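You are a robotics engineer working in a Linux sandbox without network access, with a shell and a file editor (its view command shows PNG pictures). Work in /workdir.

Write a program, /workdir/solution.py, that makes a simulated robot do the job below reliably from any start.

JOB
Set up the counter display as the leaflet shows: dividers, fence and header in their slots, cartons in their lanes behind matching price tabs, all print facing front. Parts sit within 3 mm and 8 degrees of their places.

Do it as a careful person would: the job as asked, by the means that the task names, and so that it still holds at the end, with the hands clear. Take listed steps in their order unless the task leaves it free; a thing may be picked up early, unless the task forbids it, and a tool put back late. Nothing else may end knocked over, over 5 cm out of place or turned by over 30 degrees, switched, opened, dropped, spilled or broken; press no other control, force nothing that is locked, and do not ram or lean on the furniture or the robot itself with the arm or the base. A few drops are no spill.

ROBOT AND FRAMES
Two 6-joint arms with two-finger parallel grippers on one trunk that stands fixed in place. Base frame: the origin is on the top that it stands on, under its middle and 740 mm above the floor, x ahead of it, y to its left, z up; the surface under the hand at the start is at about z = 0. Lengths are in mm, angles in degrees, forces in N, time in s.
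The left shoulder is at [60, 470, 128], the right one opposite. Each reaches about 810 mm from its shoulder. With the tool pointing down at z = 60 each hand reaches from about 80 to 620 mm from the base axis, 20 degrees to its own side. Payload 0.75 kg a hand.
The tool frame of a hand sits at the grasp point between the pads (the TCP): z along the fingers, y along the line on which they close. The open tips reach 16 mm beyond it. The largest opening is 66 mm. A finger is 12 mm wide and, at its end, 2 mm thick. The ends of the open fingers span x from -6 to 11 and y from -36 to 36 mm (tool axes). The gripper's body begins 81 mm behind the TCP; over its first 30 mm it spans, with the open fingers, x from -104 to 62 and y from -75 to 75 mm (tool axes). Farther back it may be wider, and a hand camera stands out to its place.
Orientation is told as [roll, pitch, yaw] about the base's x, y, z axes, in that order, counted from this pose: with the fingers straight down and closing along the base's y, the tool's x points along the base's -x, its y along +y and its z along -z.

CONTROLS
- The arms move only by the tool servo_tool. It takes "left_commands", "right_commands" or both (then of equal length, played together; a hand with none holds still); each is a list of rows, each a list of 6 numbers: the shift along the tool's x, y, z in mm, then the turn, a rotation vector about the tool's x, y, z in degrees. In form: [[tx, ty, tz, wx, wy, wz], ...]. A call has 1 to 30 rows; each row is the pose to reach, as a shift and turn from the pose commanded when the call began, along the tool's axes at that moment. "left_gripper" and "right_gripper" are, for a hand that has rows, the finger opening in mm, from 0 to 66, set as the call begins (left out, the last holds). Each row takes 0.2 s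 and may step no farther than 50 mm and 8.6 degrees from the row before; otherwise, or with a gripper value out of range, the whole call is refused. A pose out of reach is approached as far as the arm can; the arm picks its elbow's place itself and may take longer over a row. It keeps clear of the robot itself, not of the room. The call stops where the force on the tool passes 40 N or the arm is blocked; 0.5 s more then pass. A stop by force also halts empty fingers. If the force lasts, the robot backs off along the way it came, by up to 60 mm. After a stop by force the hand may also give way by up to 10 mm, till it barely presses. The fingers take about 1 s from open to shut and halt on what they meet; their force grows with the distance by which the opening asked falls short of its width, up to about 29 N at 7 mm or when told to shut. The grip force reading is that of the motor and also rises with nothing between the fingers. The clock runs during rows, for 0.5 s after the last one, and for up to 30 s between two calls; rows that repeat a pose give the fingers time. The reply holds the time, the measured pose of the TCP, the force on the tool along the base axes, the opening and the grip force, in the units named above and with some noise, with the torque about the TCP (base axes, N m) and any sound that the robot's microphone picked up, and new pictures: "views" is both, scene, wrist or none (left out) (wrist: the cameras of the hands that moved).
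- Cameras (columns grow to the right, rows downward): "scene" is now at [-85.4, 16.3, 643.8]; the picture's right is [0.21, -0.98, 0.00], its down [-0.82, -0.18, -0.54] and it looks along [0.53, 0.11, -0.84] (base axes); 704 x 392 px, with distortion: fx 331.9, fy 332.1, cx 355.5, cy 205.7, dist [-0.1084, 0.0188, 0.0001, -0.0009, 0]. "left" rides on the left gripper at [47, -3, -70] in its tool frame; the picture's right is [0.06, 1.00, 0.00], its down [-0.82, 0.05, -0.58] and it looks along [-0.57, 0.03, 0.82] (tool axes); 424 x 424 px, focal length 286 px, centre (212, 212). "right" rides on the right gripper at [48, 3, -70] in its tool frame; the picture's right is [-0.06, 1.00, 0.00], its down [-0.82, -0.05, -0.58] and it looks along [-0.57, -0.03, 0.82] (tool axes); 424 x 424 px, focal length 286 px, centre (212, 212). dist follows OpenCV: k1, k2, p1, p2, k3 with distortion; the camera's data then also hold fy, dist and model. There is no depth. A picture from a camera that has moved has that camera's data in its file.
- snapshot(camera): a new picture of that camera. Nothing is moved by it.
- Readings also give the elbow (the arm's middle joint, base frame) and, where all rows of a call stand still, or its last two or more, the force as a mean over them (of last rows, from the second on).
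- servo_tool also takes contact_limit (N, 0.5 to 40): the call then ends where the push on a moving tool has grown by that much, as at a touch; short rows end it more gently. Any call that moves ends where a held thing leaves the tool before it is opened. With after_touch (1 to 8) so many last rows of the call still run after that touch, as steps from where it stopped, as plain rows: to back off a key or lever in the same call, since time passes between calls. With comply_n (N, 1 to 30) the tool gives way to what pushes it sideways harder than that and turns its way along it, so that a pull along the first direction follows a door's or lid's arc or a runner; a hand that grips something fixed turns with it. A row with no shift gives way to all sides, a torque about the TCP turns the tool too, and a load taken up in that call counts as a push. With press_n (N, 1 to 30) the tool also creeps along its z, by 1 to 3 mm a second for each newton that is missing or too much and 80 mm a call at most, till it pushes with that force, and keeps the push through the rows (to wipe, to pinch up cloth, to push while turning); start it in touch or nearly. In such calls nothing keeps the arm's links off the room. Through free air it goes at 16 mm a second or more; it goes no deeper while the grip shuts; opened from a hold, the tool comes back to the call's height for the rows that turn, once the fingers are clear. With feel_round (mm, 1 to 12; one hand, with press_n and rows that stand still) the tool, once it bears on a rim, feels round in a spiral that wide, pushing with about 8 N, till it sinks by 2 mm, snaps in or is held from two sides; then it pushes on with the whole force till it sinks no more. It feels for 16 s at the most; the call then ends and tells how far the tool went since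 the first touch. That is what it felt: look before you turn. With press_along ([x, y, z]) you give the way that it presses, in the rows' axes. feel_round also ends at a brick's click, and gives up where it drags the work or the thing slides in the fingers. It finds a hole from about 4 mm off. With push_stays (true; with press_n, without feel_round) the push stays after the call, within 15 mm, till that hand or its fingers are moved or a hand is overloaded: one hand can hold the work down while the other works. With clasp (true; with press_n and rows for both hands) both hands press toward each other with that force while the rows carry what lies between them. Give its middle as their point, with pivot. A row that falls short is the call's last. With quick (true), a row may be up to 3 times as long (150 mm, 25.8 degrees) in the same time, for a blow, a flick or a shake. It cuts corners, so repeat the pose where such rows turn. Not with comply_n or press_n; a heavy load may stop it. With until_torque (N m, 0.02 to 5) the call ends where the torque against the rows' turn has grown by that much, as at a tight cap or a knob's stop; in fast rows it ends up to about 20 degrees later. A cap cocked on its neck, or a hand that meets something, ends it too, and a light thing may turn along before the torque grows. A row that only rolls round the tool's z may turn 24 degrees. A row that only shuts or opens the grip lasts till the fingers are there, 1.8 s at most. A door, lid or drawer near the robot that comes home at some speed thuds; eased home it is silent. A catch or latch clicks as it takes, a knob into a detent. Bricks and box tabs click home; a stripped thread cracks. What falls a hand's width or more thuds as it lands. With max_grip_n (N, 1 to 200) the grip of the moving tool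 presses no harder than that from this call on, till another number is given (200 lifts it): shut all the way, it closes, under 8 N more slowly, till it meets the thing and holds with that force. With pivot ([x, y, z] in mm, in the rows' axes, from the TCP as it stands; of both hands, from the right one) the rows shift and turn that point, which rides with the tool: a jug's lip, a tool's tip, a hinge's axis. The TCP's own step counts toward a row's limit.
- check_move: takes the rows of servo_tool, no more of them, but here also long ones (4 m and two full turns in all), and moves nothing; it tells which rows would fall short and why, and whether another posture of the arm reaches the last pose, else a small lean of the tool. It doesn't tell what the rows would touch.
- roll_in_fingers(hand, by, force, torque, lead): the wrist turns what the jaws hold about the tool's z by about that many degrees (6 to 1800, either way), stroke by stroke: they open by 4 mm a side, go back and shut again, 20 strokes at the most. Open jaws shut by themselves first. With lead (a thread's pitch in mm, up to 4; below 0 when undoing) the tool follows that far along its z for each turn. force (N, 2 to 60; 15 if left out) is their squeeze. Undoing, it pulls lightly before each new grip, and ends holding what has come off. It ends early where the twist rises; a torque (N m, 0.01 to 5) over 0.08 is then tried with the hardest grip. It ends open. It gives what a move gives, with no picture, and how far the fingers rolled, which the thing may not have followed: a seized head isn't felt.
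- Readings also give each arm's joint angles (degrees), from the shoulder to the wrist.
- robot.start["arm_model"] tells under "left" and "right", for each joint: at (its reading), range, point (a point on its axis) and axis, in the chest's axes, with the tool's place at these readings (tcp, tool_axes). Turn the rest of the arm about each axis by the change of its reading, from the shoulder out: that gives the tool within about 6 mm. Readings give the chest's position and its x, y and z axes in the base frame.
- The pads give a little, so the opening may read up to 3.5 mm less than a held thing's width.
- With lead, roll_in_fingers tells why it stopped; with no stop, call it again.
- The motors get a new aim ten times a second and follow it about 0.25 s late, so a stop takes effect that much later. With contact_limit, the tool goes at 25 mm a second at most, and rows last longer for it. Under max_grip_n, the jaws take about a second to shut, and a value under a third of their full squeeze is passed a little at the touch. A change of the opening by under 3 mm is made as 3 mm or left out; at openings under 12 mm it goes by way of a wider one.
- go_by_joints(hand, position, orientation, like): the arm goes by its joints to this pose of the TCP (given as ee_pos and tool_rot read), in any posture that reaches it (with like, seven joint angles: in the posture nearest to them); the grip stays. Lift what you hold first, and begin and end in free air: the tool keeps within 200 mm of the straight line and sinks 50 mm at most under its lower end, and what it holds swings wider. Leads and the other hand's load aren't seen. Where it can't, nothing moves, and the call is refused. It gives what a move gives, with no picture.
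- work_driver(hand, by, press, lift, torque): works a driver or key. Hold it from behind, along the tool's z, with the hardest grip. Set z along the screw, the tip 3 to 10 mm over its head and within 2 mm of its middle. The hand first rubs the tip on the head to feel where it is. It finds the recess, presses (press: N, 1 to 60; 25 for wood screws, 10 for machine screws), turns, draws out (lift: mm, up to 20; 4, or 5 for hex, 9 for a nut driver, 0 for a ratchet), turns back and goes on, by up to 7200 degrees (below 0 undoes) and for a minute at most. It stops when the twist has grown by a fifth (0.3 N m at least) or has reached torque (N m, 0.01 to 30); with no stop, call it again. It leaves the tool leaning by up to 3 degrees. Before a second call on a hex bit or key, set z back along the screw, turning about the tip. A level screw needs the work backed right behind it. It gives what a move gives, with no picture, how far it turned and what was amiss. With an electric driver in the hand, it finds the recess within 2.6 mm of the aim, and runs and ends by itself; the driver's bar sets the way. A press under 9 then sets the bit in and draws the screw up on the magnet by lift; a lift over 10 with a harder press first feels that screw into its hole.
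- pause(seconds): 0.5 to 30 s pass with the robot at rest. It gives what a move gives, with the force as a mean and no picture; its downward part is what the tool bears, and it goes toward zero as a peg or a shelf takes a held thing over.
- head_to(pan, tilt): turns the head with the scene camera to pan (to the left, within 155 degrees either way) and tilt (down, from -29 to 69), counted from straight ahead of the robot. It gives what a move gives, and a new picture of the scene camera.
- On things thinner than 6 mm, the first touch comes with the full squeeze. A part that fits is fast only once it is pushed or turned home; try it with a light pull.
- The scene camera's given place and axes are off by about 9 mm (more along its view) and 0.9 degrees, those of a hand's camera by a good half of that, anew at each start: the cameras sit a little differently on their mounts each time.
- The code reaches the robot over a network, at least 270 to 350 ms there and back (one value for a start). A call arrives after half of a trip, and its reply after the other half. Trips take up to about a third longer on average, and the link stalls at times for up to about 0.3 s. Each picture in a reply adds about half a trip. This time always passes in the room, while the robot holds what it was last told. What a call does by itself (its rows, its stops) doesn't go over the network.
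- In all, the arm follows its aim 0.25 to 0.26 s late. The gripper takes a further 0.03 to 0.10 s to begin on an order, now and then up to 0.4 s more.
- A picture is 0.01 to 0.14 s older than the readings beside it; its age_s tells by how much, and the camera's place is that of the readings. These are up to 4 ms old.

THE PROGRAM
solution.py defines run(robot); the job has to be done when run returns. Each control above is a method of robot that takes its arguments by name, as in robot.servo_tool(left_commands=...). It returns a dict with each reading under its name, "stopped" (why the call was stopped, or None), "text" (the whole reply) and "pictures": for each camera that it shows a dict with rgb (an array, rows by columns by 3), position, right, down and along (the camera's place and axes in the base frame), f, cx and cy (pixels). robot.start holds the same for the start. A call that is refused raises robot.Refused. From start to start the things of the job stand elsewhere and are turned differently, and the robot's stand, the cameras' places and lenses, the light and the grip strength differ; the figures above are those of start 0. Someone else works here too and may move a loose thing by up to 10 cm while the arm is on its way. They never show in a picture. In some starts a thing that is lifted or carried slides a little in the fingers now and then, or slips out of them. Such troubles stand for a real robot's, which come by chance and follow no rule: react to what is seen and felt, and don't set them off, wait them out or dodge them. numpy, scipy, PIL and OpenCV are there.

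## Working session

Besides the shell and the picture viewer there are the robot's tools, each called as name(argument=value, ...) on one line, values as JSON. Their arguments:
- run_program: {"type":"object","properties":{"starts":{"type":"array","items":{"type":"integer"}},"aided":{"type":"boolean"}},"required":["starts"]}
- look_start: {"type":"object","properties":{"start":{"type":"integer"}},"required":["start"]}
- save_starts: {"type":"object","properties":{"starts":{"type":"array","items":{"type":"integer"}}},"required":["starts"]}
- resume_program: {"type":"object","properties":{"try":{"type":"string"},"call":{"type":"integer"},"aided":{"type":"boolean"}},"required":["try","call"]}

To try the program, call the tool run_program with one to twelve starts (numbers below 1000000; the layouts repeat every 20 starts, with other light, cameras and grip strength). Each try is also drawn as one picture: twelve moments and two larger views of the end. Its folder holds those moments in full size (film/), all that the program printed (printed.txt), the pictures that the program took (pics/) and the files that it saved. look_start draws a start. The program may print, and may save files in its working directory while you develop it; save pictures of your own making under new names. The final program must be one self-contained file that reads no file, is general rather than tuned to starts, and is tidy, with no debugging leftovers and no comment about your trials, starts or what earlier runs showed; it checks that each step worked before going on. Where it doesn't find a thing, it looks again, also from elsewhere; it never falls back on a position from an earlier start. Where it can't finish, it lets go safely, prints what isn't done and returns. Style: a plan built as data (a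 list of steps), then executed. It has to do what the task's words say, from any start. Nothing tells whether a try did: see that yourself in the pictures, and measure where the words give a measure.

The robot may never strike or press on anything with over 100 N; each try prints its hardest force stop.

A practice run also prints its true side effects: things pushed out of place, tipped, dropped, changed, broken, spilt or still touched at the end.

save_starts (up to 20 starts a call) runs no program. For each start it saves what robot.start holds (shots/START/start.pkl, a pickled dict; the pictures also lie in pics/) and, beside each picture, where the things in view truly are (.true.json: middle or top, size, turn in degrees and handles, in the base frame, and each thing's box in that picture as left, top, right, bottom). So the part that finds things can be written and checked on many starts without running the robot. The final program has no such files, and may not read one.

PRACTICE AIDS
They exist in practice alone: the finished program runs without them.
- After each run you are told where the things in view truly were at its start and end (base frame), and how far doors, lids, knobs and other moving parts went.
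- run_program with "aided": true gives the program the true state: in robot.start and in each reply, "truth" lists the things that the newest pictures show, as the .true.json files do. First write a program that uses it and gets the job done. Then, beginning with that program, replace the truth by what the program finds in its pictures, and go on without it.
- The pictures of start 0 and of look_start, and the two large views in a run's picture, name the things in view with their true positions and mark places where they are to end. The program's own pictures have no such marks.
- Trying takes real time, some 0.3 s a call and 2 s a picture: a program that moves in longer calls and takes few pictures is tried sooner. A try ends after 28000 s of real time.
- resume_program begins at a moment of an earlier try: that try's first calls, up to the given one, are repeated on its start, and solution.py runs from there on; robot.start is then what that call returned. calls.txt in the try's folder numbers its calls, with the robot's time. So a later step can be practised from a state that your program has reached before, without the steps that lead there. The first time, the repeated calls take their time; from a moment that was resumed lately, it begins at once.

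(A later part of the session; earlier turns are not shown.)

```bash
cd /workdir && sed -n 1,400p src/f_work.py
```

```text
# ---------------------------------------------------------------------------------------------------------- work

# A leg carries a part with one arm and one grip (the tool's pose in the part's frame) to a stop: a step of the plan,
# or a pose in which the part waits.
Leg = namedtuple('Leg', 'part arm grip stop cost')
SURVEY_ORDER = (HEADER, STRAWS, PEGS, LIGHTS, FENCE, DIVIDER, TEAL_TAB, PURPLE_TAB, ORANGE_TAB)
CARTON_GRIP = 6  # N
RELAY, CROSSWISE = 30, 45  # the costs of a further leg, and of taking a carton by its front and back
RIGHTING_SPOTS = ((170, 0), (200, 170), (200, -170), (330, 250), (330, -250))
TRIES = 16  # legs and setbacks for one step
GATE_TRIES = 8
ROBOT_BOXES = [(-160, 45, -45, 45, 0, 700, 'black'), (-40, 140, 390, 550, 0, 160, 'black'),
               (-40, 140, -550, -390, 0, 160, 'black')]


def leaned(yaw, tilt):
    """The tool pointing down, turned by yaw, with its fingers swung by tilt away from its camera."""
    return turn('z', yaw) @ turn('y', -tilt) @ DOWN


def grips(part, pose):
    """The ways to take a part by the face that is on top in a pose, each with its cost."""
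    level = levelling(pose)
    top = part.half @ np.abs(level[:3, 2])
    yaws = {90: 0, -90: 0} if part.thin else {0: 0, 180: 0, 90: CROSSWISE, -90: CROSSWISE}
    for yaw, tilt, sign in itertools.product(yaws, (0, 10, 20, 30, 38, 45, 52), (1, -1)):
        turned = leaned(yaw, sign * tilt)
        tips = apply(turned, np.array([(-3, 0, 16), (9, 0, 16)]))
        middle = apply(turned, np.array([3, 0, 8]))
        height = top - part.kind.bite - tips[:, 2].min()
        yield level @ shift(-middle[0], -middle[1], height) @ turned, yaws[yaw] + 0.3 * tilt + 2 * max(0, tilt - 38)


def cheapest(legs):
    return min(legs, key=lambda leg: leg.cost, default=None)


def is_close(part, other):
    return part.distance(apply(other.pose, other.shell), 25) < 25


def shows_print(part, grip):
    """Whether the hand's camera looks down on the print on a carton's top in this grip."""
    return not part.thin and grip[2, 2] < -0.7 and grip[2, 0] > -0.4


def backed(tool, distance):
    """A pose above a tool's, as straight above as it can be without a shift along the line on which it closes."""
    way = (0, 0, 1) - tool[:3, 1] * tool[2, 1]
    return shift(*distance * way / norm(way)) @ tool


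def sways(part, grip, size, end):
    """Turns about the wrist that sway a part's foot by size, across and along; an end that is in (1, -1) stays."""
    foot, kept, free = apply(inv(grip), part.half * [(0, 0, -1), (0, end, -1), (0, -end, -1)]) - WRIST
    across, along = (np.cross(foot, grip[axis, :3]) / (foot @ foot) for axis in (0, 1))
    if end:
        across = kept / norm(np.cross(kept, free))
    return np.degrees(size * across), np.degrees(0.8 * size * along)


class Workshop:
    """What is known of the room, and the work that the two arms do in it."""

    def __init__(self, robot):
        self.robot = robot
        self.arms = [Arm(robot, side) for side in ('left', 'right')]
        somewhere = shift(330, 0, FLOOR)
        self.tray, self.board, self.table, self.leaflet = (
            Body(boxes, somewhere) for boxes in (tray_boxes(), BOARD_BOXES, TABLE_BOXES, LEAFLET_BOXES))
        self.trunk = Body(ROBOT_BOXES, np.eye(4))
        self.racks, self.loose, self.placed = [], [], {}
        self.head_pose, self.head_white = None, None
        self.ready = False
        self.leg = None  # the one under way
        self.setbacks = 0  # in the present step

    def other(self, arm):
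        return self.arms[1 - self.arms.index(arm)]

    def things(self):
        return [self.table, self.board, self.tray, *self.racks, *self.loose, *self.placed.values()]

    def obstacles(self, but=None):
        return [body for body in self.things() if body is not but] + [self.leaflet, self.trunk]

    def scene(self, arm):
        """All that an arm's camera may see."""
        return self.things() + self.other(arm).bodies()

    def ground(self, point):
        """Height of what lies under a point; None outside the work area."""
        x, y, _ = apply(inv(self.tray.pose), point)
        if not (-330 < x < BOARD[1] + 45 and -600 < y < 600):
            return None
        if -112 < x < 92 and abs(y) < 108:
            return FLOOR
        return MAT if BOARD[0] < x < BOARD[1] and BOARD[2] < y < BOARD[3] else 0

    def resting(self, part, spot, turned=np.eye(4)):
        """The pose in which a part, turned as given, touches the ground at a spot."""
        ground = self.ground(np.r_[spot[:2], 0]) or 0
        return shift(*spot[:2], ground + np.abs(turned[2, :3]) @ part.half) @ turn_of(turned)

    def pose_of(self, stop):
        if not isinstance(stop, Step):
            return stop
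        return self.tray.pose @ shift(stop.x, stop.y, stop.kind.size[2] / 2) @ turn('z', stop.yaw)

    def tray_in(self, view, doubt, ranges=None):
        """Where a view shows the tray, and how well."""
        tray = Body(tray_boxes(), self.tray.pose)
        bodies = [tray if body is self.tray else body for body in self.things()]
        fit = fit_body(tray, [view], bodies, tray.pose, (doubt, doubt, 0.01, 0.01, 0.01, doubt / 2), ranges)
        return tray.pose, fit

    def move_tray(self, pose):
        """Takes note that the tray has slid, with all that stands in it."""
        x, y, _, _, _, yaw = six(inv(self.tray.pose) @ pose)
        change = self.tray.pose @ shift(x, y, 0) @ turn('z', yaw) @ inv(self.tray.pose)
        for body in [self.tray, *self.placed.values(), *filter(self.in_tray, self.lying_about())]:
            body.pose = motion(six(change @ body.pose))

    def in_tray(self, part):
        return self.ground(part.pose[:3, 3]) == FLOOR

    def lying_about(self, kind=None):
        """The loose parts that no hand holds."""
        return [part for part in self.loose if kind in (None, part.kind) and all(arm.load is not part for arm in self.arms)]

    def travel(self, arm, goal, **options):
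        arm.travel(goal, self.obstacles(arm.load) + self.other(arm).bodies(), **options)

    def has_room(self, arm, goal, margin, more=()):
        """Whether the open hand reaches a pose and keeps clear of everything there."""
        angles = arm.solve(goal)
        return angles is not None and clearance(arm.points(angles, OPEN), [*self.obstacles(), *more], margin) >= margin

    def park(self, arm):
        goal = shift(260, -420 * arm.inward, 240) @ DOWN
        if apart(arm.tool(), goal)[0] > 30:
            self.travel(arm, goal, least=-20)

    # Getting to know the room

    def prepare(self):
        for arm in self.arms:
            high = arm.raised(arm.angles, max(240, arm.reading[2, 3]))
            arm.move([high, arm.solve(shift(260, -420 * arm.inward, 240) @ DOWN)], 40, ease=True,
                     **{arm.side + '_gripper': OPEN})
        self.find_tray()
        self.look_around()
        for arm in self.arms:
            self.calibrate(arm)
            self.park(arm)
        self.ready = True

    def find_tray(self):
        x, _, z = self.robot.start['pictures']['scene']['position']
        tilt = np.degrees(np.arctan2(z, 330 - x))
        furniture = [self.table, self.board, self.tray]
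        for pan, more in ((0, 0), (0, 8), (20, 0), (-20, 0)):
            picture = self.robot.head_to(pan=pan, tilt=float(min(tilt + more, 68)))['pictures']['scene']
            view, middle = View(picture, camera_pose(picture)), shift(330, 0, FLOOR)
            for body in furniture:
                body.pose = middle
            move = search([view], lambda seen: seen.edges(furniture, [self.tray], 4), middle,
                          ((200, 6), (280, 6), 0, 0, 0, (24, 4)))
            for body in furniture + [self.leaflet]:
                body.pose = move @ middle
            if fit_camera(view, furniture, [self.tray], view.pose, (9, 9, 12, 1, 1, 1)).share > 0.6:
                self.head_pose, self.head_white = view.pose, self.white_in(view)
                return
        raise Setback('the tray was not found')

    def white_in(self, view):
        return np.median(view.read(view.image, view.project(apply(self.tray.pose, grid((45, 5), (70, 5), 0)))[0]), 0)

    def head_view(self):
        view = View(self.robot.snapshot(camera='scene')['pictures']['scene'], self.head_pose)
        hide(view, [body for arm in self.arms for body in arm.bodies()], 6)
        return view

    def look_around(self):
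        """Clears the head camera's view, and brings what is known up to date with its picture."""
        for arm in sorted(self.arms, key=lambda arm: arm.tool()[1, 3] * arm.inward):
            self.park(arm)
        view = self.head_view()
        hide(view, [arm.load for arm in self.arms if arm.load], 6)
        pose, fit = self.tray_in(view, 3)
        if fit.share < 0.45:
            far, wide = self.tray_in(view, 50, ((110, 4), (110, 4), 0, 0, 0, (20, 4)))
            pose, fit = (far, wide) if wide.share > fit.share + 0.2 else (pose, fit)
        if fit.share > 0.45 and max(apart(pose, self.tray.pose)) > 3:
            self.move_tray(pose)
        self.survey(view, self.head_white, anew=True)

    def lacking(self, kind):
        known = self.loose + list(self.placed.values())
        return sum(step.kind is kind for step in PLAN) - sum(part.kind is kind for part in known)

    def forget(self, part):
        self.loose.remove(part)
        if part.rack:
            self.racks.remove(part.rack)

    def survey(self, view, white, anew=False):
        """Adds the loose parts that a view shows and that aren't known; anew, it also doubts the known ones."""
        masks = colour_masks(view, white)
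        mat = np.array([(x, y, MAT - FLOOR) for x in BOARD[:2] for y in BOARD[2:]]) * (0.98, 0.98, 1)
        masks['white'] &= outline(view, apply(self.board.pose, mat))
        masks['white'] &= ~outline(view, apply(self.tray.pose, self.tray.shell), 2)
        for kind in SURVEY_ORDER:
            doubted = [part for part in self.lying_about(kind) if anew and not self.in_tray(part)]
            known = [part for part in self.loose + list(self.placed.values())
                     if part not in doubted and kind.colour in (part.kind.colour, 'white')]
            count = self.lacking(kind) + len(doubted)
            found = find_parts(view, masks, kind, known, self.ground, count)
            new = [part for part in found if all(apart(part.pose, old.pose)[0] > 10 for old in doubted)]
            unseen = {old: absence(view, masks, self.things(), old) * (kind is not DIVIDER) for old in doubted
                      if all(apart(part.pose, old.pose)[0] > 10 for part in found)}
            for old in sorted(unseen, key=unseen.get, reverse=True):
                if unseen[old] > 0.35 or len(new) > self.lacking(kind):
                    self.forget(old)
            for part in new[:self.lacking(kind)]:
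                self.add(part, view)

    def add(self, part, view):
        if part.kind is DIVIDER and part.pose[1, 0] < 0:
            part.pose = part.pose @ turn('z', 180)
        self.loose.append(part)
        part.doubted = self.ready and not part.thin
        if max(part.kind.size) > 50:
            fit_body(part, [view], self.things(), part.pose, (5, 5, 0.01, 0.01, 0.01, 6))
        if part.thin:
            part.rack = Body(rack_boxes(part), part.pose)
            self.racks.append(part.rack)

    def calibrate(self, arm):
        """Learns an arm's errors from pictures of the tray taken in many postures."""
        postures = ((60, 0, 0, 250), (90, 15, 0, 220), (115, 0, 10, 230), (75, -18, 0, 210), (45, 28, 0, 230),
                    (30, 0, -15, 200), (0, 12, -20, 230), (-20, -5, -10, 220), (55, 5, 20, 190))
        shots = []
        for yaw, tilt, roll, distance in postures:
            turned = turn('z', yaw * arm.inward) @ turn('x', -roll * arm.inward) @ leaned(0, tilt)
            for aside in (25, 60, 95):
                goal = arm.aimed(turned, apply(self.tray.pose, np.array([-10, -aside * arm.inward, 0])), distance)
                if self.has_room(arm, goal, 35):
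                    self.travel(arm, goal, margin=35)
                    shots.append((arm.picture(), arm.angles))
                    break
        arm.mount = fit_mount([picture for picture, _ in shots], arm.gap, arm.mount)
        for picture, angles in shots + shots:
            if any(angles is sighting[0] for sighting in arm.sightings):
                continue
            view = arm.view(picture, angles)
            wide = 4 if arm.sightings else 12
            ranges = (0, 0, (2 * wide, wide), (wide, 0.65), (wide, 0.65), (0.7 * wide, 2.7))
            fit = fit_camera(view, self.things(), [self.tray], view.pose @ inv(arm.mount), (20, 20, 20, 6, 6, 6), ranges)
            if fit.share > 0.5:
                arm.learn(angles, view.pose @ inv(arm.mount), fit.information)
                arm.white = self.white_in(view) if arm.white is None else arm.white
        if len(arm.sightings) < 3:
            raise Setback(f'the {arm.side} camera could not make out the tray')

    def sight(self, arm):
        """A view of an arm's camera near the tray; it corrects the arm's model or, at rest, the tray's pose."""
        view = arm.view(arm.picture())
        hide(view, self.other(arm).bodies(), 2)
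        expected = view.pose
        fit = fit_camera(view, self.things(), [self.tray], arm.tool(), (1.2, 1.2, 1.2, 0.3, 0.3, 0.3))
        if fit.share < 0.4 or fit.count < 25:
            view.pose = expected
        elif np.abs(arm.angles - arm.sightings[-1][0]).max() < 0.1:
            view.pose = expected
            self.move_tray(self.tray_in(view, 1)[0])
        else:
            arm.learn(arm.angles, view.pose @ inv(arm.mount), fit.information)
        return view

    # Planning

    def effort(self, arm, part, grip, pose, rise):
        """How awkward it is to have the part at a pose with a grip and to lift it from there; inf if impossible."""
        low, high = arm.solve(pose @ grip), arm.solve(up(pose @ grip, rise))
        if low is None or high is None:
            return np.inf
        room = clearance(arm.points(low, min(OPEN, width_in(part, grip) + 10)), self.obstacles(part), 10)
        if room < 0.5:
            return np.inf
        return 2 * (10 - room) + 0.8 * max(0, 55 - high[2]) + 0.3 * max(0, abs(low[5]) - 110) + 0.3 * max(0, low[2] - 135)

    def best_leg(self, part, start, stop):
        best = Leg(part, None, None, stop, np.inf)
        end = self.pose_of(stop)
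        for (grip, cost), arm in itertools.product(grips(part, start), self.arms):
            if (end @ grip)[2, 2] > -0.6 or isinstance(stop, Step) and not (part.thin or shows_print(part, grip)):
                continue
            for pose, rise in ((end, 60), (start, 50)):
                cost += self.effort(arm, part, grip, pose, rise) if cost < best.cost else 0
            if cost < best.cost:
                best = Leg(part, arm, grip, stop, cost)
        return best if best.arm else None

    def spots(self, part, near, margin=30):
        """Where a part can stand clear of all else, on the mat or before the board; the nearest first."""
        others = [body for body in self.obstacles(part) if body not in (self.table, self.board)]
        for spot in sorted(grid((200, 10), (440, 20), 0) + (320, 0, 0), key=lambda spot: norm(spot[:2] - near)):
            heights = {self.ground(spot + corner * max(1.25, margin / 24)) for corner in part.corners}
            if heights == {MAT} or (heights == {0} and spot[0] < self.board.pose[0, 3] and abs(spot[1]) < 250):
                if clearance(apply(self.resting(part, spot), part.shell), others, margin) >= margin:
                    yield spot

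    def rests(self, part):
        """Where a part can wait between two legs: the free slots that fit it, or spots near to both arms."""
        if part.thin:
            return [step for step in PLAN if step.kind.size == part.kind.size and step not in self.placed]
        return [self.resting(part, spot) for spot in itertools.islice(self.spots(part, (170, 0)), 0, 20, 5)]

    def plan_leg(self, part, step):
        """The next leg on a part's way to its place: the last one if one arm can well do it, else one to a rest."""
        direct = self.best_leg(part, part.pose, step)
        options = [direct] if direct else []
        for rest in self.rests(part) if not direct or direct.cost > RELAY else []:
            onward = rest is not step and self.best_leg(part, self.pose_of(rest), step)
            leg = onward and self.best_leg(part, part.pose, rest)
            if leg and apart(self.pose_of(rest), part.pose)[0] > 10:
                options.append(leg._replace(cost=leg.cost + onward.cost + RELAY))
        return cheapest(options)

    def clearing_legs(self, part):
        """Legs that take aside a carton which stands too close to a part."""
        for other in self.lying_about():
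            if other is not part and not other.thin and is_close(part, other) and not self.has_fallen(other):
                for spot in itertools.islice(self.spots(other, other.pose[:2, 3]), 0, 30, 3):
                    yield self.best_leg(other, other.pose, self.resting(other, spot))

    def choose_leg(self, parts, step):
        legs = itertools.chain((self.plan_leg(part, step) for part in parts), *map(self.clearing_legs, parts))
        leg = next(filter(None, legs), None)
        if not leg:
            raise Setback(f'no way to grip the {step.kind.name}')
        return leg

    def righting_leg(self, part):
        """A leg that stands a fallen carton up, lays it where another leg can do that, or else makes room for it."""
        def legs(start, spots, postures):
            return filter(None, (self.best_leg(part, start, self.resting(part, spot, posture))
                                 for spot in spots for posture in postures))

        def with_onward(leg):
            onward = cheapest(legs(leg.stop, [leg.stop[:3, 3]], upright))
            return leg._replace(cost=leg.cost + (onward.cost if onward else 500))

        upright, lying, overturned = (QUARTER_TURNS[QUARTER_TURNS[:, 2, 2] == z] for z in (1, 0, -1))
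        for margin in (50, 30, 15):
            free = [spot for near in RIGHTING_SPOTS for spot in itertools.islice(self.spots(part, near, margin), 1)]
            leg = (cheapest(legs(part.pose, free, upright)) or cheapest(map(with_onward, legs(part.pose, free, lying)))
                   or cheapest(legs(part.pose, free, overturned)))
            if leg:
                return leg
        for step, other in list(self.placed.items()):
            if not other.thin and is_close(part, other):
                self.loose.append(self.placed.pop(step))
        leg = next(filter(None, self.clearing_legs(part)), None)
        if not leg:
            raise Setback(f'no way to grip the fallen {part.kind.name}')
        return leg

    # Taking a part

    def locate(self, part, view, arm, sigma, ranges=None):
        """Corrects a loose part's pose by a view, and tells whether the view shows it well enough for that."""
        before, frame, bodies = part.pose, part.pose @ levelling(part.pose), self.scene(arm)
        rating = None if part.thin else partial(plainness, view, colour_masks(view, arm.white), bodies, part)
        if part.prints:
            seen = fit_print(part, view, frame, sigma, [r and (r[0], 2.5 * r[1]) for r in ranges or (0,) * 6]).share > 0.4
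        else:
            fit = fit_body(part, [view], bodies, frame, sigma, ranges, rating)
            seen = fit.count >= 15 and fit.share > (1.25 - rating()[0] if rating else 0.4 if ranges else 0.33)
        part.pose = part.pose if seen else before
        if part.rack:
            part.rack.pose = part.pose
        return seen

    def lose(self, part):
        """Gives up a part's pose: a carton in the tray is inspected first, anything else is searched for anew."""
        if part.thin or part.doubted or not self.in_tray(part):
            self.forget(part)
        part.doubted = not part.thin
        raise Setback(f'the {part.kind.name} is not where it was')

    def look_at(self, arm, part, turned):
        """Goes to where a camera has a good view of a part, and corrects the part's pose by it."""
        self.park(self.other(arm))
        top = part.pose[:3, 3] + (0, 0, max(part.height() - 12, 0))
        nearest = max(150, 1.15 * max(part.kind.size[:2]))
        goals = (arm.aimed(turned @ turn('y', -lean) @ turn('x', roll), top, nearest + more)
                 for lean in (0, -12, 12, -24, 24, -36, -48) for more in (0, 30, 60, 100, -20)
                 for roll in ((18, -18) if part.thin else (0,)))
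```

```bash
cd /workdir && sed -n 400,900p src/f_work.py
```

```text
                 for roll in ((18, -18) if part.thin else (0,)))
        goals = list(itertools.islice((goal for goal in goals if self.has_room(arm, goal, 20)), 3))
        if not goals:
            raise Setback(f'no view of the {part.kind.name}')
        self.travel(arm, goals[self.setbacks % len(goals)], **{arm.side + '_gripper': OPEN})
        view = arm.view(arm.picture())
        spin = (3, 1) if max(part.kind.size) > 100 else (40, 4)
        sigma = (10, 10, 0.5, 0.5, 2.5 if part.thin else 0.5, 10)  # a thin part leans in its slot
        if not self.locate(part, view, arm, sigma, ((12, 1.2), (12, 1.2), 0, 0, 0, spin)):
            self.lose(part)
        return view

    def inspect(self, part):
        """Finds out how a carton lies that may have toppled, from all the sides that the cameras reach."""
        looks, middle = {}, part.pose[:3, 3]
        for arm in sorted(self.arms, key=lambda arm: middle[1] * arm.inward):
            for yaw in range(-150, 180, 60):
                goals = (arm.aimed(leaned(yaw, tilt), middle, distance) for tilt in (10, -5, -20) for distance in (250, 210))
                goal = None if yaw in looks else next((goal for goal in goals if self.has_room(arm, goal, 40)), None)
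                if goal is not None:
                    self.park(self.other(arm))
                    self.travel(arm, goal, margin=35, **{arm.side + '_gripper': OPEN})
                    view = arm.view(arm.picture())
                    looks[yaw] = view, colour_masks(view, arm.white)
        if len(looks) < 2 or fit_fallen(part, looks.values(), [body for body in self.things() if body is not part]) < 0.5:
            self.lose(part)
        name_faces(part, looks.values(), self.things())
        part.doubted, part.faced, part.prints = False, True, None
        level = part.pose @ levelling(part.pose)
        flat = turn('z', np.degrees(np.arctan2(level[1, 0], level[0, 0]))) @ levelling(part.pose).T
        flat = self.resting(part, part.pose[:3, 3], flat)
        if max(apart(part.pose, flat)) < 9:
            part.pose = flat

    def has_fallen(self, part):
        upright = self.resting(part, part.pose[:3, 3])
        return not part.thin and (part.pose[2, 2] < 0.985 or part.pose[2, 3] > upright[2, 3] + 8)

    def read_print(self, arm, part):
        """Finds out which way a part's print faces."""
        for yaw in sorted((0, 180), key=lambda yaw: -(part.pose @ turn('z', yaw))[0, 0]):
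            view = self.look_at(arm, part, turn_of(part.pose @ leaned(yaw, 0)))
            side = print_side(view, colour_masks(view, arm.white), self.scene(arm), part)
            if side:
                part.pose, part.faced, part.prints = part.pose @ turn('z', 90 - 90 * side), True, None
                return
        raise Setback(f"the {part.kind.name}'s print could not be made out")

    def pick(self, leg):
        part, arm, grip = leg.part, leg.arm, leg.grip
        if not shows_print(part, grip):
            part.prints = None
        fallen = self.has_fallen(part)
        self.park(self.other(arm))
        if not fallen:
            self.look_at(arm, part, turn_of(part.pose @ grip))
        above, opening = part.kind.bite + 14, min(OPEN, width_in(part, grip) + 16)
        self.travel(arm, backed(part.pose @ grip, above), **{arm.side + '_gripper': max(opening, 40)})
        view = arm.view(arm.picture())
        if not self.locate(part, view, arm, (1, 1, 0.3, 0.3, 0.3, 0.5)):
            if not (part.thin or fallen) or absence(view, colour_masks(view, arm.white), self.things(), part) > 0.3:
                self.lose(part)
        if shows_print(part, grip):
            learn_print(part, view)
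        if arm.gap > opening + 3:
            arm.set_gap(opening)
        arm.glide(backed(part.pose @ grip, above - 8))
        arm.settle(part.pose @ grip, 0.9)
        held = six(inv(part.pose @ grip) @ arm.tool())
        arm.set_gap(0, 200 if part.thin else CARTON_GRIP, rows=1 if part.thin else 8)
        if not max(1, width_in(part, grip) - 5) < arm.gap < width_in(part, grip) + 3:
            part.doubted = not part.thin
            raise Setback(f'the fingers did not close on the {part.kind.name}')
        part.pose = arm.tool() @ inv(grip @ motion(held * (1, 0, 1, 0, 1, 0)))  # the pads turn it and centre it
        if part.prints:
            view = arm.view(arm.picture())
            self.locate(part, view, arm, (2, 1, 2, 0.05, 0.05, 0.5))
            learn_print(part, view)
        arm.load, arm.grip, part.rack, self.leg = part, inv(part.pose) @ arm.tool(), None, leg
        arm.glide(up(arm.tool(), 30), free=False)

    # Putting it in its place

    def watch(self, watcher, part, poses, angles):
        """Takes the free hand to where its camera best sees a part at the last of its poses, held at these angles."""
        worker = self.other(watcher)
        ghosts = [Part(part.kind, pose) for pose in poses]
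        busy = self.obstacles(part) + ghosts + [body for q in angles for body in worker.bodies(q)]
        bodies = [body for body in self.things() if body is not part] + [ghosts[-1]] + worker.bodies(angles[-1])
        point = 0.7 * poses[-1][:3, 3] + 0.3 * self.tray.pose[:3, 3]
        best = (0, None)
        for yaw, tilt, distance in itertools.product((10, 30, 50, 70), (5, 20, 35), (220, 260, 310, 370)):
            goal = watcher.aimed(leaned(yaw * watcher.inward, tilt), point, distance)
            q = watcher.solve(goal)
            if q is None or goal[2, 3] < 100 or clearance(watcher.points(q, OPEN), busy, 25) < 25:
                continue
            view = watcher.view(self.robot.start['pictures'][watcher.side], q)
            edges = view.edges(bodies, [ghosts[-1]], 3.5)
            slopes = view.slopes(edges, poses[-1])
            spread = inv(slopes.T @ slopes + np.eye(6)).diagonal()
            merit = 1 / (spread @ (1, 1, 0.3, *np.radians(part.half[[2, 2, 1]]) ** 2))
            best = max(best, (merit, goal), key=lambda option: option[0])
        if best[1] is None:
            raise Setback(f'no view of the place of the {part.kind.name}')
        self.travel(watcher, best[1], **{watcher.side + '_gripper': OPEN})

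    def face_on(self, part):
        """Corrects how far left or right the fence or the header is by the head camera: the hands look along them."""
        if part.kind in (FENCE, HEADER):
            view, before = self.head_view(), part.pose
            fit_camera(view, self.things(), [self.tray], self.tray.pose, (3, 3, 0.01, 0.01, 0.01, 0.5))
            if fit_body(part, [view], self.things(), part.pose, (0.01, 4, 0.01, 0.01, 0.01, 0.01)).share < 0.4:
                part.pose = before

    def measure(self, arm):
        """Corrects the pose of the part in an arm's fingers: a carton by its print, a thin part by both cameras."""
        part = arm.load
        views = [self.sight(camera) for camera in ([arm, self.other(arm)] if part.thin else [arm])]
        part.pose = expected = arm.tool() @ inv(arm.grip)
        if part.thin:
            fit = fit_body(part, views, self.things(), arm.tool(), (4, 0.7, 3, 0.2, 3, 0.3))
            if fit.share < 0.6:
                near, part.pose = part.pose, expected
                wide = fit_body(part, views, self.things(), arm.tool(), (10, 0.7, 10, 0.2, 10, 0.3),
                                ((16, 1.3), 0, (16, 1.3), 0, (24, 1.5), 0))
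                if wide.share < fit.share + 0.12 or wide.count < 1.2 * fit.count:
                    part.pose = near if fit.share > 0.3 else expected
            self.face_on(part)
        elif fit_print(part, views[0], arm.tool(), (10, 1, 10, 1, 10, 1),
                       ((12, 3), 0, (16, 4), 0, (24, 8), 0)).share < 0.4:
            part.pose, part.doubted = expected, True
            raise Setback(f'the {part.kind.name} has shifted in the fingers')
        arm.grip = inv(part.pose) @ arm.tool()

    def end_heights(self, part):
        """How high over the tray's floor a part's foot reaches at its -y end and at its +y end."""
        return apply(inv(self.tray.pose) @ part.pose, part.corners[::2])[:, 2].reshape(2, 2).max(0)

    def over(self, step, height, aside):
        """A pose above a step's place, and off it along the tray's x."""
        return self.tray.pose @ shift(aside, 0, height) @ inv(self.tray.pose) @ self.pose_of(step)

    def pass_gate(self, arm, step, rim, aside):
        """Eases the held part down past a rim; where only one end went in, the part is moved toward that end."""
        part, end, along = arm.load, 0, 0
        for attempt in range(GATE_TRIES):
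            grip = shift(0, along, 0) @ arm.grip
            if not end:
                arm.settle(self.over(step, rim + 3, aside) @ grip, 0.8, 3)
            goal = self.over(step, rim - 7.5, aside) @ grip
            if part.thin or attempt:
                arm.feel(goal, *sways(part, arm.grip, min(3, 1.8 + 0.4 * attempt), end))
            else:
                arm.glide(goal, 1, free=False)
            self.measure(arm)
            ends = self.end_heights(part)
            if ends.max() < rim - 3.5 and apart(part.pose, self.pose_of(step))[1] < 6:
                return
            end = np.sign(ends[0] - ends[1]) if part.thin and ends.min() < rim - 4.5 else 0
            along = np.clip(along + 1.2 * end, -3.6, 3.6)
            if not end or attempt % 3 == 2:
                end = 0
                arm.glide(up(arm.tool(), rim + 6 - ends.min()), free=False)
                self.measure(arm)
        raise Setback(f'the {part.kind.name} would not go in')

    def insert(self, arm, step):
        part, (rim, aside) = arm.load, step.gates[0]
        self.travel(arm, self.over(step, rim + 16, aside) @ arm.grip)
        if part.thin:
            poses = [self.over(step, height, aside) for height in (85, 0, rim + 6)]
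            angles = [arm.raised(arm.angles, (pose @ arm.grip)[2, 3]) for pose in poses]
            self.watch(self.other(arm), part, poses, angles)
        arm.glide(self.over(step, rim + 8, aside) @ arm.grip)
        self.measure(arm)
        for rim, next_aside in step.gates:
            if next_aside != aside:
                arm.glide(self.over(step, rim + 7, aside) @ arm.grip)
            aside = next_aside
            self.pass_gate(arm, step, rim, aside)
        if not part.thin:
            arm.glide(self.over(step, 4, aside) @ arm.grip)
            arm.settle(self.over(step, 3, 0) @ arm.grip, 0.6, 3)
        arm.glide(self.over(step, -1.5 if part.thin else -0.5, 0) @ arm.grip, 1.5, free=False)
        self.measure(arm)
        if self.end_heights(part).max() > 8:
            raise Setback(f'the {part.kind.name} did not go all the way down')

    def set_down(self, arm, target):
        self.travel(arm, up(target, 25) @ arm.grip)
        if arm.load.prints:
            with suppress(Setback):
                self.measure(arm)
        arm.glide(up(target, 6) @ arm.grip)
        arm.glide(up(target, -1.5) @ arm.grip, 1.5, free=False)

    def let_go(self, arm):
        part, arm.load = arm.load, None
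        arm.set_gap(min(OPEN, width_in(part, arm.grip) + 12), rows=2)
        arm.glide(up(arm.tool(), part.kind.bite + 20), 6, free=False)

    def check(self, arm, part, step):
        """Measures a part that stands free in the tray, and raises a setback unless it is at its place."""
        views = [self.sight(camera) for camera in ([self.other(arm), arm] if part.thin else [arm])]
        part.pose = place = self.pose_of(step)
        if part.thin:
            fit = fit_body(part, views, self.things(), place, (2, 2, 2, 2, 2, 2))
            self.face_on(part)
        else:
            fit = fit_print(part, views[0], place, (5, 3, 8, 0.2, 0.2, 3), ((9, 3), (6, 3), (12, 4), 0, 0, 0))
        if fit.share < (0.33 if part.thin else 0.5):
            part.pose, part.doubted = place, not part.thin
            raise Setback(f'the {part.kind.name} could not be made out in its place')
        if not self.is_at(part, step):
            raise Setback(f'the {part.kind.name} is off its place')

    def is_at(self, part, step):
        distance, angle = apart(part.pose, self.pose_of(step))
        return distance < (3.5 if part.thin else 2.4) and angle < 6

    # The plan's steps

    def hunt(self, kind):
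        """Looks from above with the hands for a part that the head doesn't see."""
        for arm, x, y in itertools.product(self.arms, (-90, 20, 130), (60, 190, 320)):
            spot = apply(self.tray.pose, np.array([x, -y * arm.inward, 0]))
            goals = (arm.aimed(leaned(0, tilt), spot, 270) for tilt in (-25, -10, 5))
            goal = next((goal for goal in goals if self.has_room(arm, goal, 20)), None)
            if goal is not None:
                self.park(self.other(arm))
                self.travel(arm, goal, **{arm.side + '_gripper': OPEN})
                self.survey(arm.view(arm.picture()), arm.white)
                if self.lying_about(kind):
                    return
        raise Setback(f'no {kind.name} was found')

    def take(self, step):
        """Picks up a part for a step, or one that is in the way, unless a close look finds the step done."""
        if not self.lying_about(step.kind):
            self.hunt(step.kind)
        for part in self.lying_about():
            if part.doubted:
                self.inspect(part)
        for part in filter(self.has_fallen, self.lying_about()):
            leg = self.righting_leg(part)
            self.pick(leg)
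            part.doubted = leg.part is part
            return
        leg = self.choose_leg(sorted(self.lying_about(step.kind),
                                     key=lambda part: apart(part.pose, self.pose_of(step))[0]), step)
        if leg.part.kind is step.kind and not leg.part.faced:
            self.read_print(leg.arm, leg.part)
            leg = self.choose_leg([leg.part], step)
        if leg.part.kind is step.kind and self.is_at(leg.part, step):
            self.look_at(leg.arm, leg.part, turn_of(leg.part.pose @ leg.grip))
            if self.is_at(leg.part, step):
                return self.accept(leg.part, step)
        self.pick(leg)

    def accept(self, part, step):
        self.loose.remove(part)
        self.placed[step], self.setbacks = part, 0

    def deliver(self, leg, step):
        if isinstance(leg.stop, Step):
            self.insert(leg.arm, leg.stop)
            self.let_go(leg.arm)
            self.check(leg.arm, leg.part, leg.stop)
        else:
            self.set_down(leg.arm, leg.stop)
            self.let_go(leg.arm)
        if leg.stop is step:
            self.accept(leg.part, step)

    def advance(self, step):
        """Carries a part one leg toward the step's place."""
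        self.look_around()
        if not any(arm.load for arm in self.arms):
            self.take(step)
        if any(arm.load for arm in self.arms):
            self.deliver(self.leg, step)

    def put_aside(self, arm):
        part = arm.load
        poses = (self.resting(part, spot, turn('z', yaw) @ levelling(part.pose).T)
                 for spot in self.spots(part, part.pose[:2, 3]) for yaw in (0, 90, -90, 180))
        pose = next((pose for pose in poses if self.effort(arm, part, arm.grip, pose, 30) < np.inf), None)
        if pose is not None:
            self.set_down(arm, pose)
        self.let_go(arm)

    def recover(self, setback):
        """Brings the hands straight up into free air; a carton is put aside, to be taken afresh."""
        self.setbacks += 1
        if isinstance(setback, Slip):
            part = setback.part
            part.pose, part.doubted = self.resting(part, part.pose[:3, 3], part.pose), not part.thin
        for arm in self.arms:
            try:
                if not arm.load and arm.gap < OPEN - 4:
                    arm.set_gap(min(OPEN, arm.gap + 12), rows=2)
                if arm.tool()[2, 3] < 200:
                    arm.move([arm.raised(arm.angles, arm.tool()[2, 3] + rise) for rise in (20, 40, 60)], 8, free=False)
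                if arm.load and not arm.load.thin:
                    self.put_aside(arm)
            except Slip as slip:
                self.recover(slip)
            except Setback as further:
                print(further)

    def work(self, plan):
        """Does the steps in their order; stops at one that fails time and again."""
        tries = Counter()
        while True:
            step = next((step for step in plan if step not in self.placed), None)
            tries[step] += 1
            if step is None or tries[step] > TRIES:
                return
            try:
                if not self.ready:
                    self.prepare()
                self.advance(step)
            except Setback as setback:
                print(f'{setback}; trying again')
                self.recover(setback)

    def finish(self):
        """Leaves the hands empty and clear."""
        for arm in self.arms:
            with suppress(Setback):
                if arm.load:
                    self.put_aside(arm)
        for arm in sorted(self.arms, key=lambda arm: arm.tool()[1, 3] * arm.inward):
            with suppress(Setback):
                self.park(arm)


def run(robot):
    shop = Workshop(robot)
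    shop.work(PLAN)
    shop.finish()
    for step in PLAN:
        if step not in shop.placed:
            print(f'Not done: the {step.kind.name} at x = {step.x}, y = {step.y} in the tray.')
```

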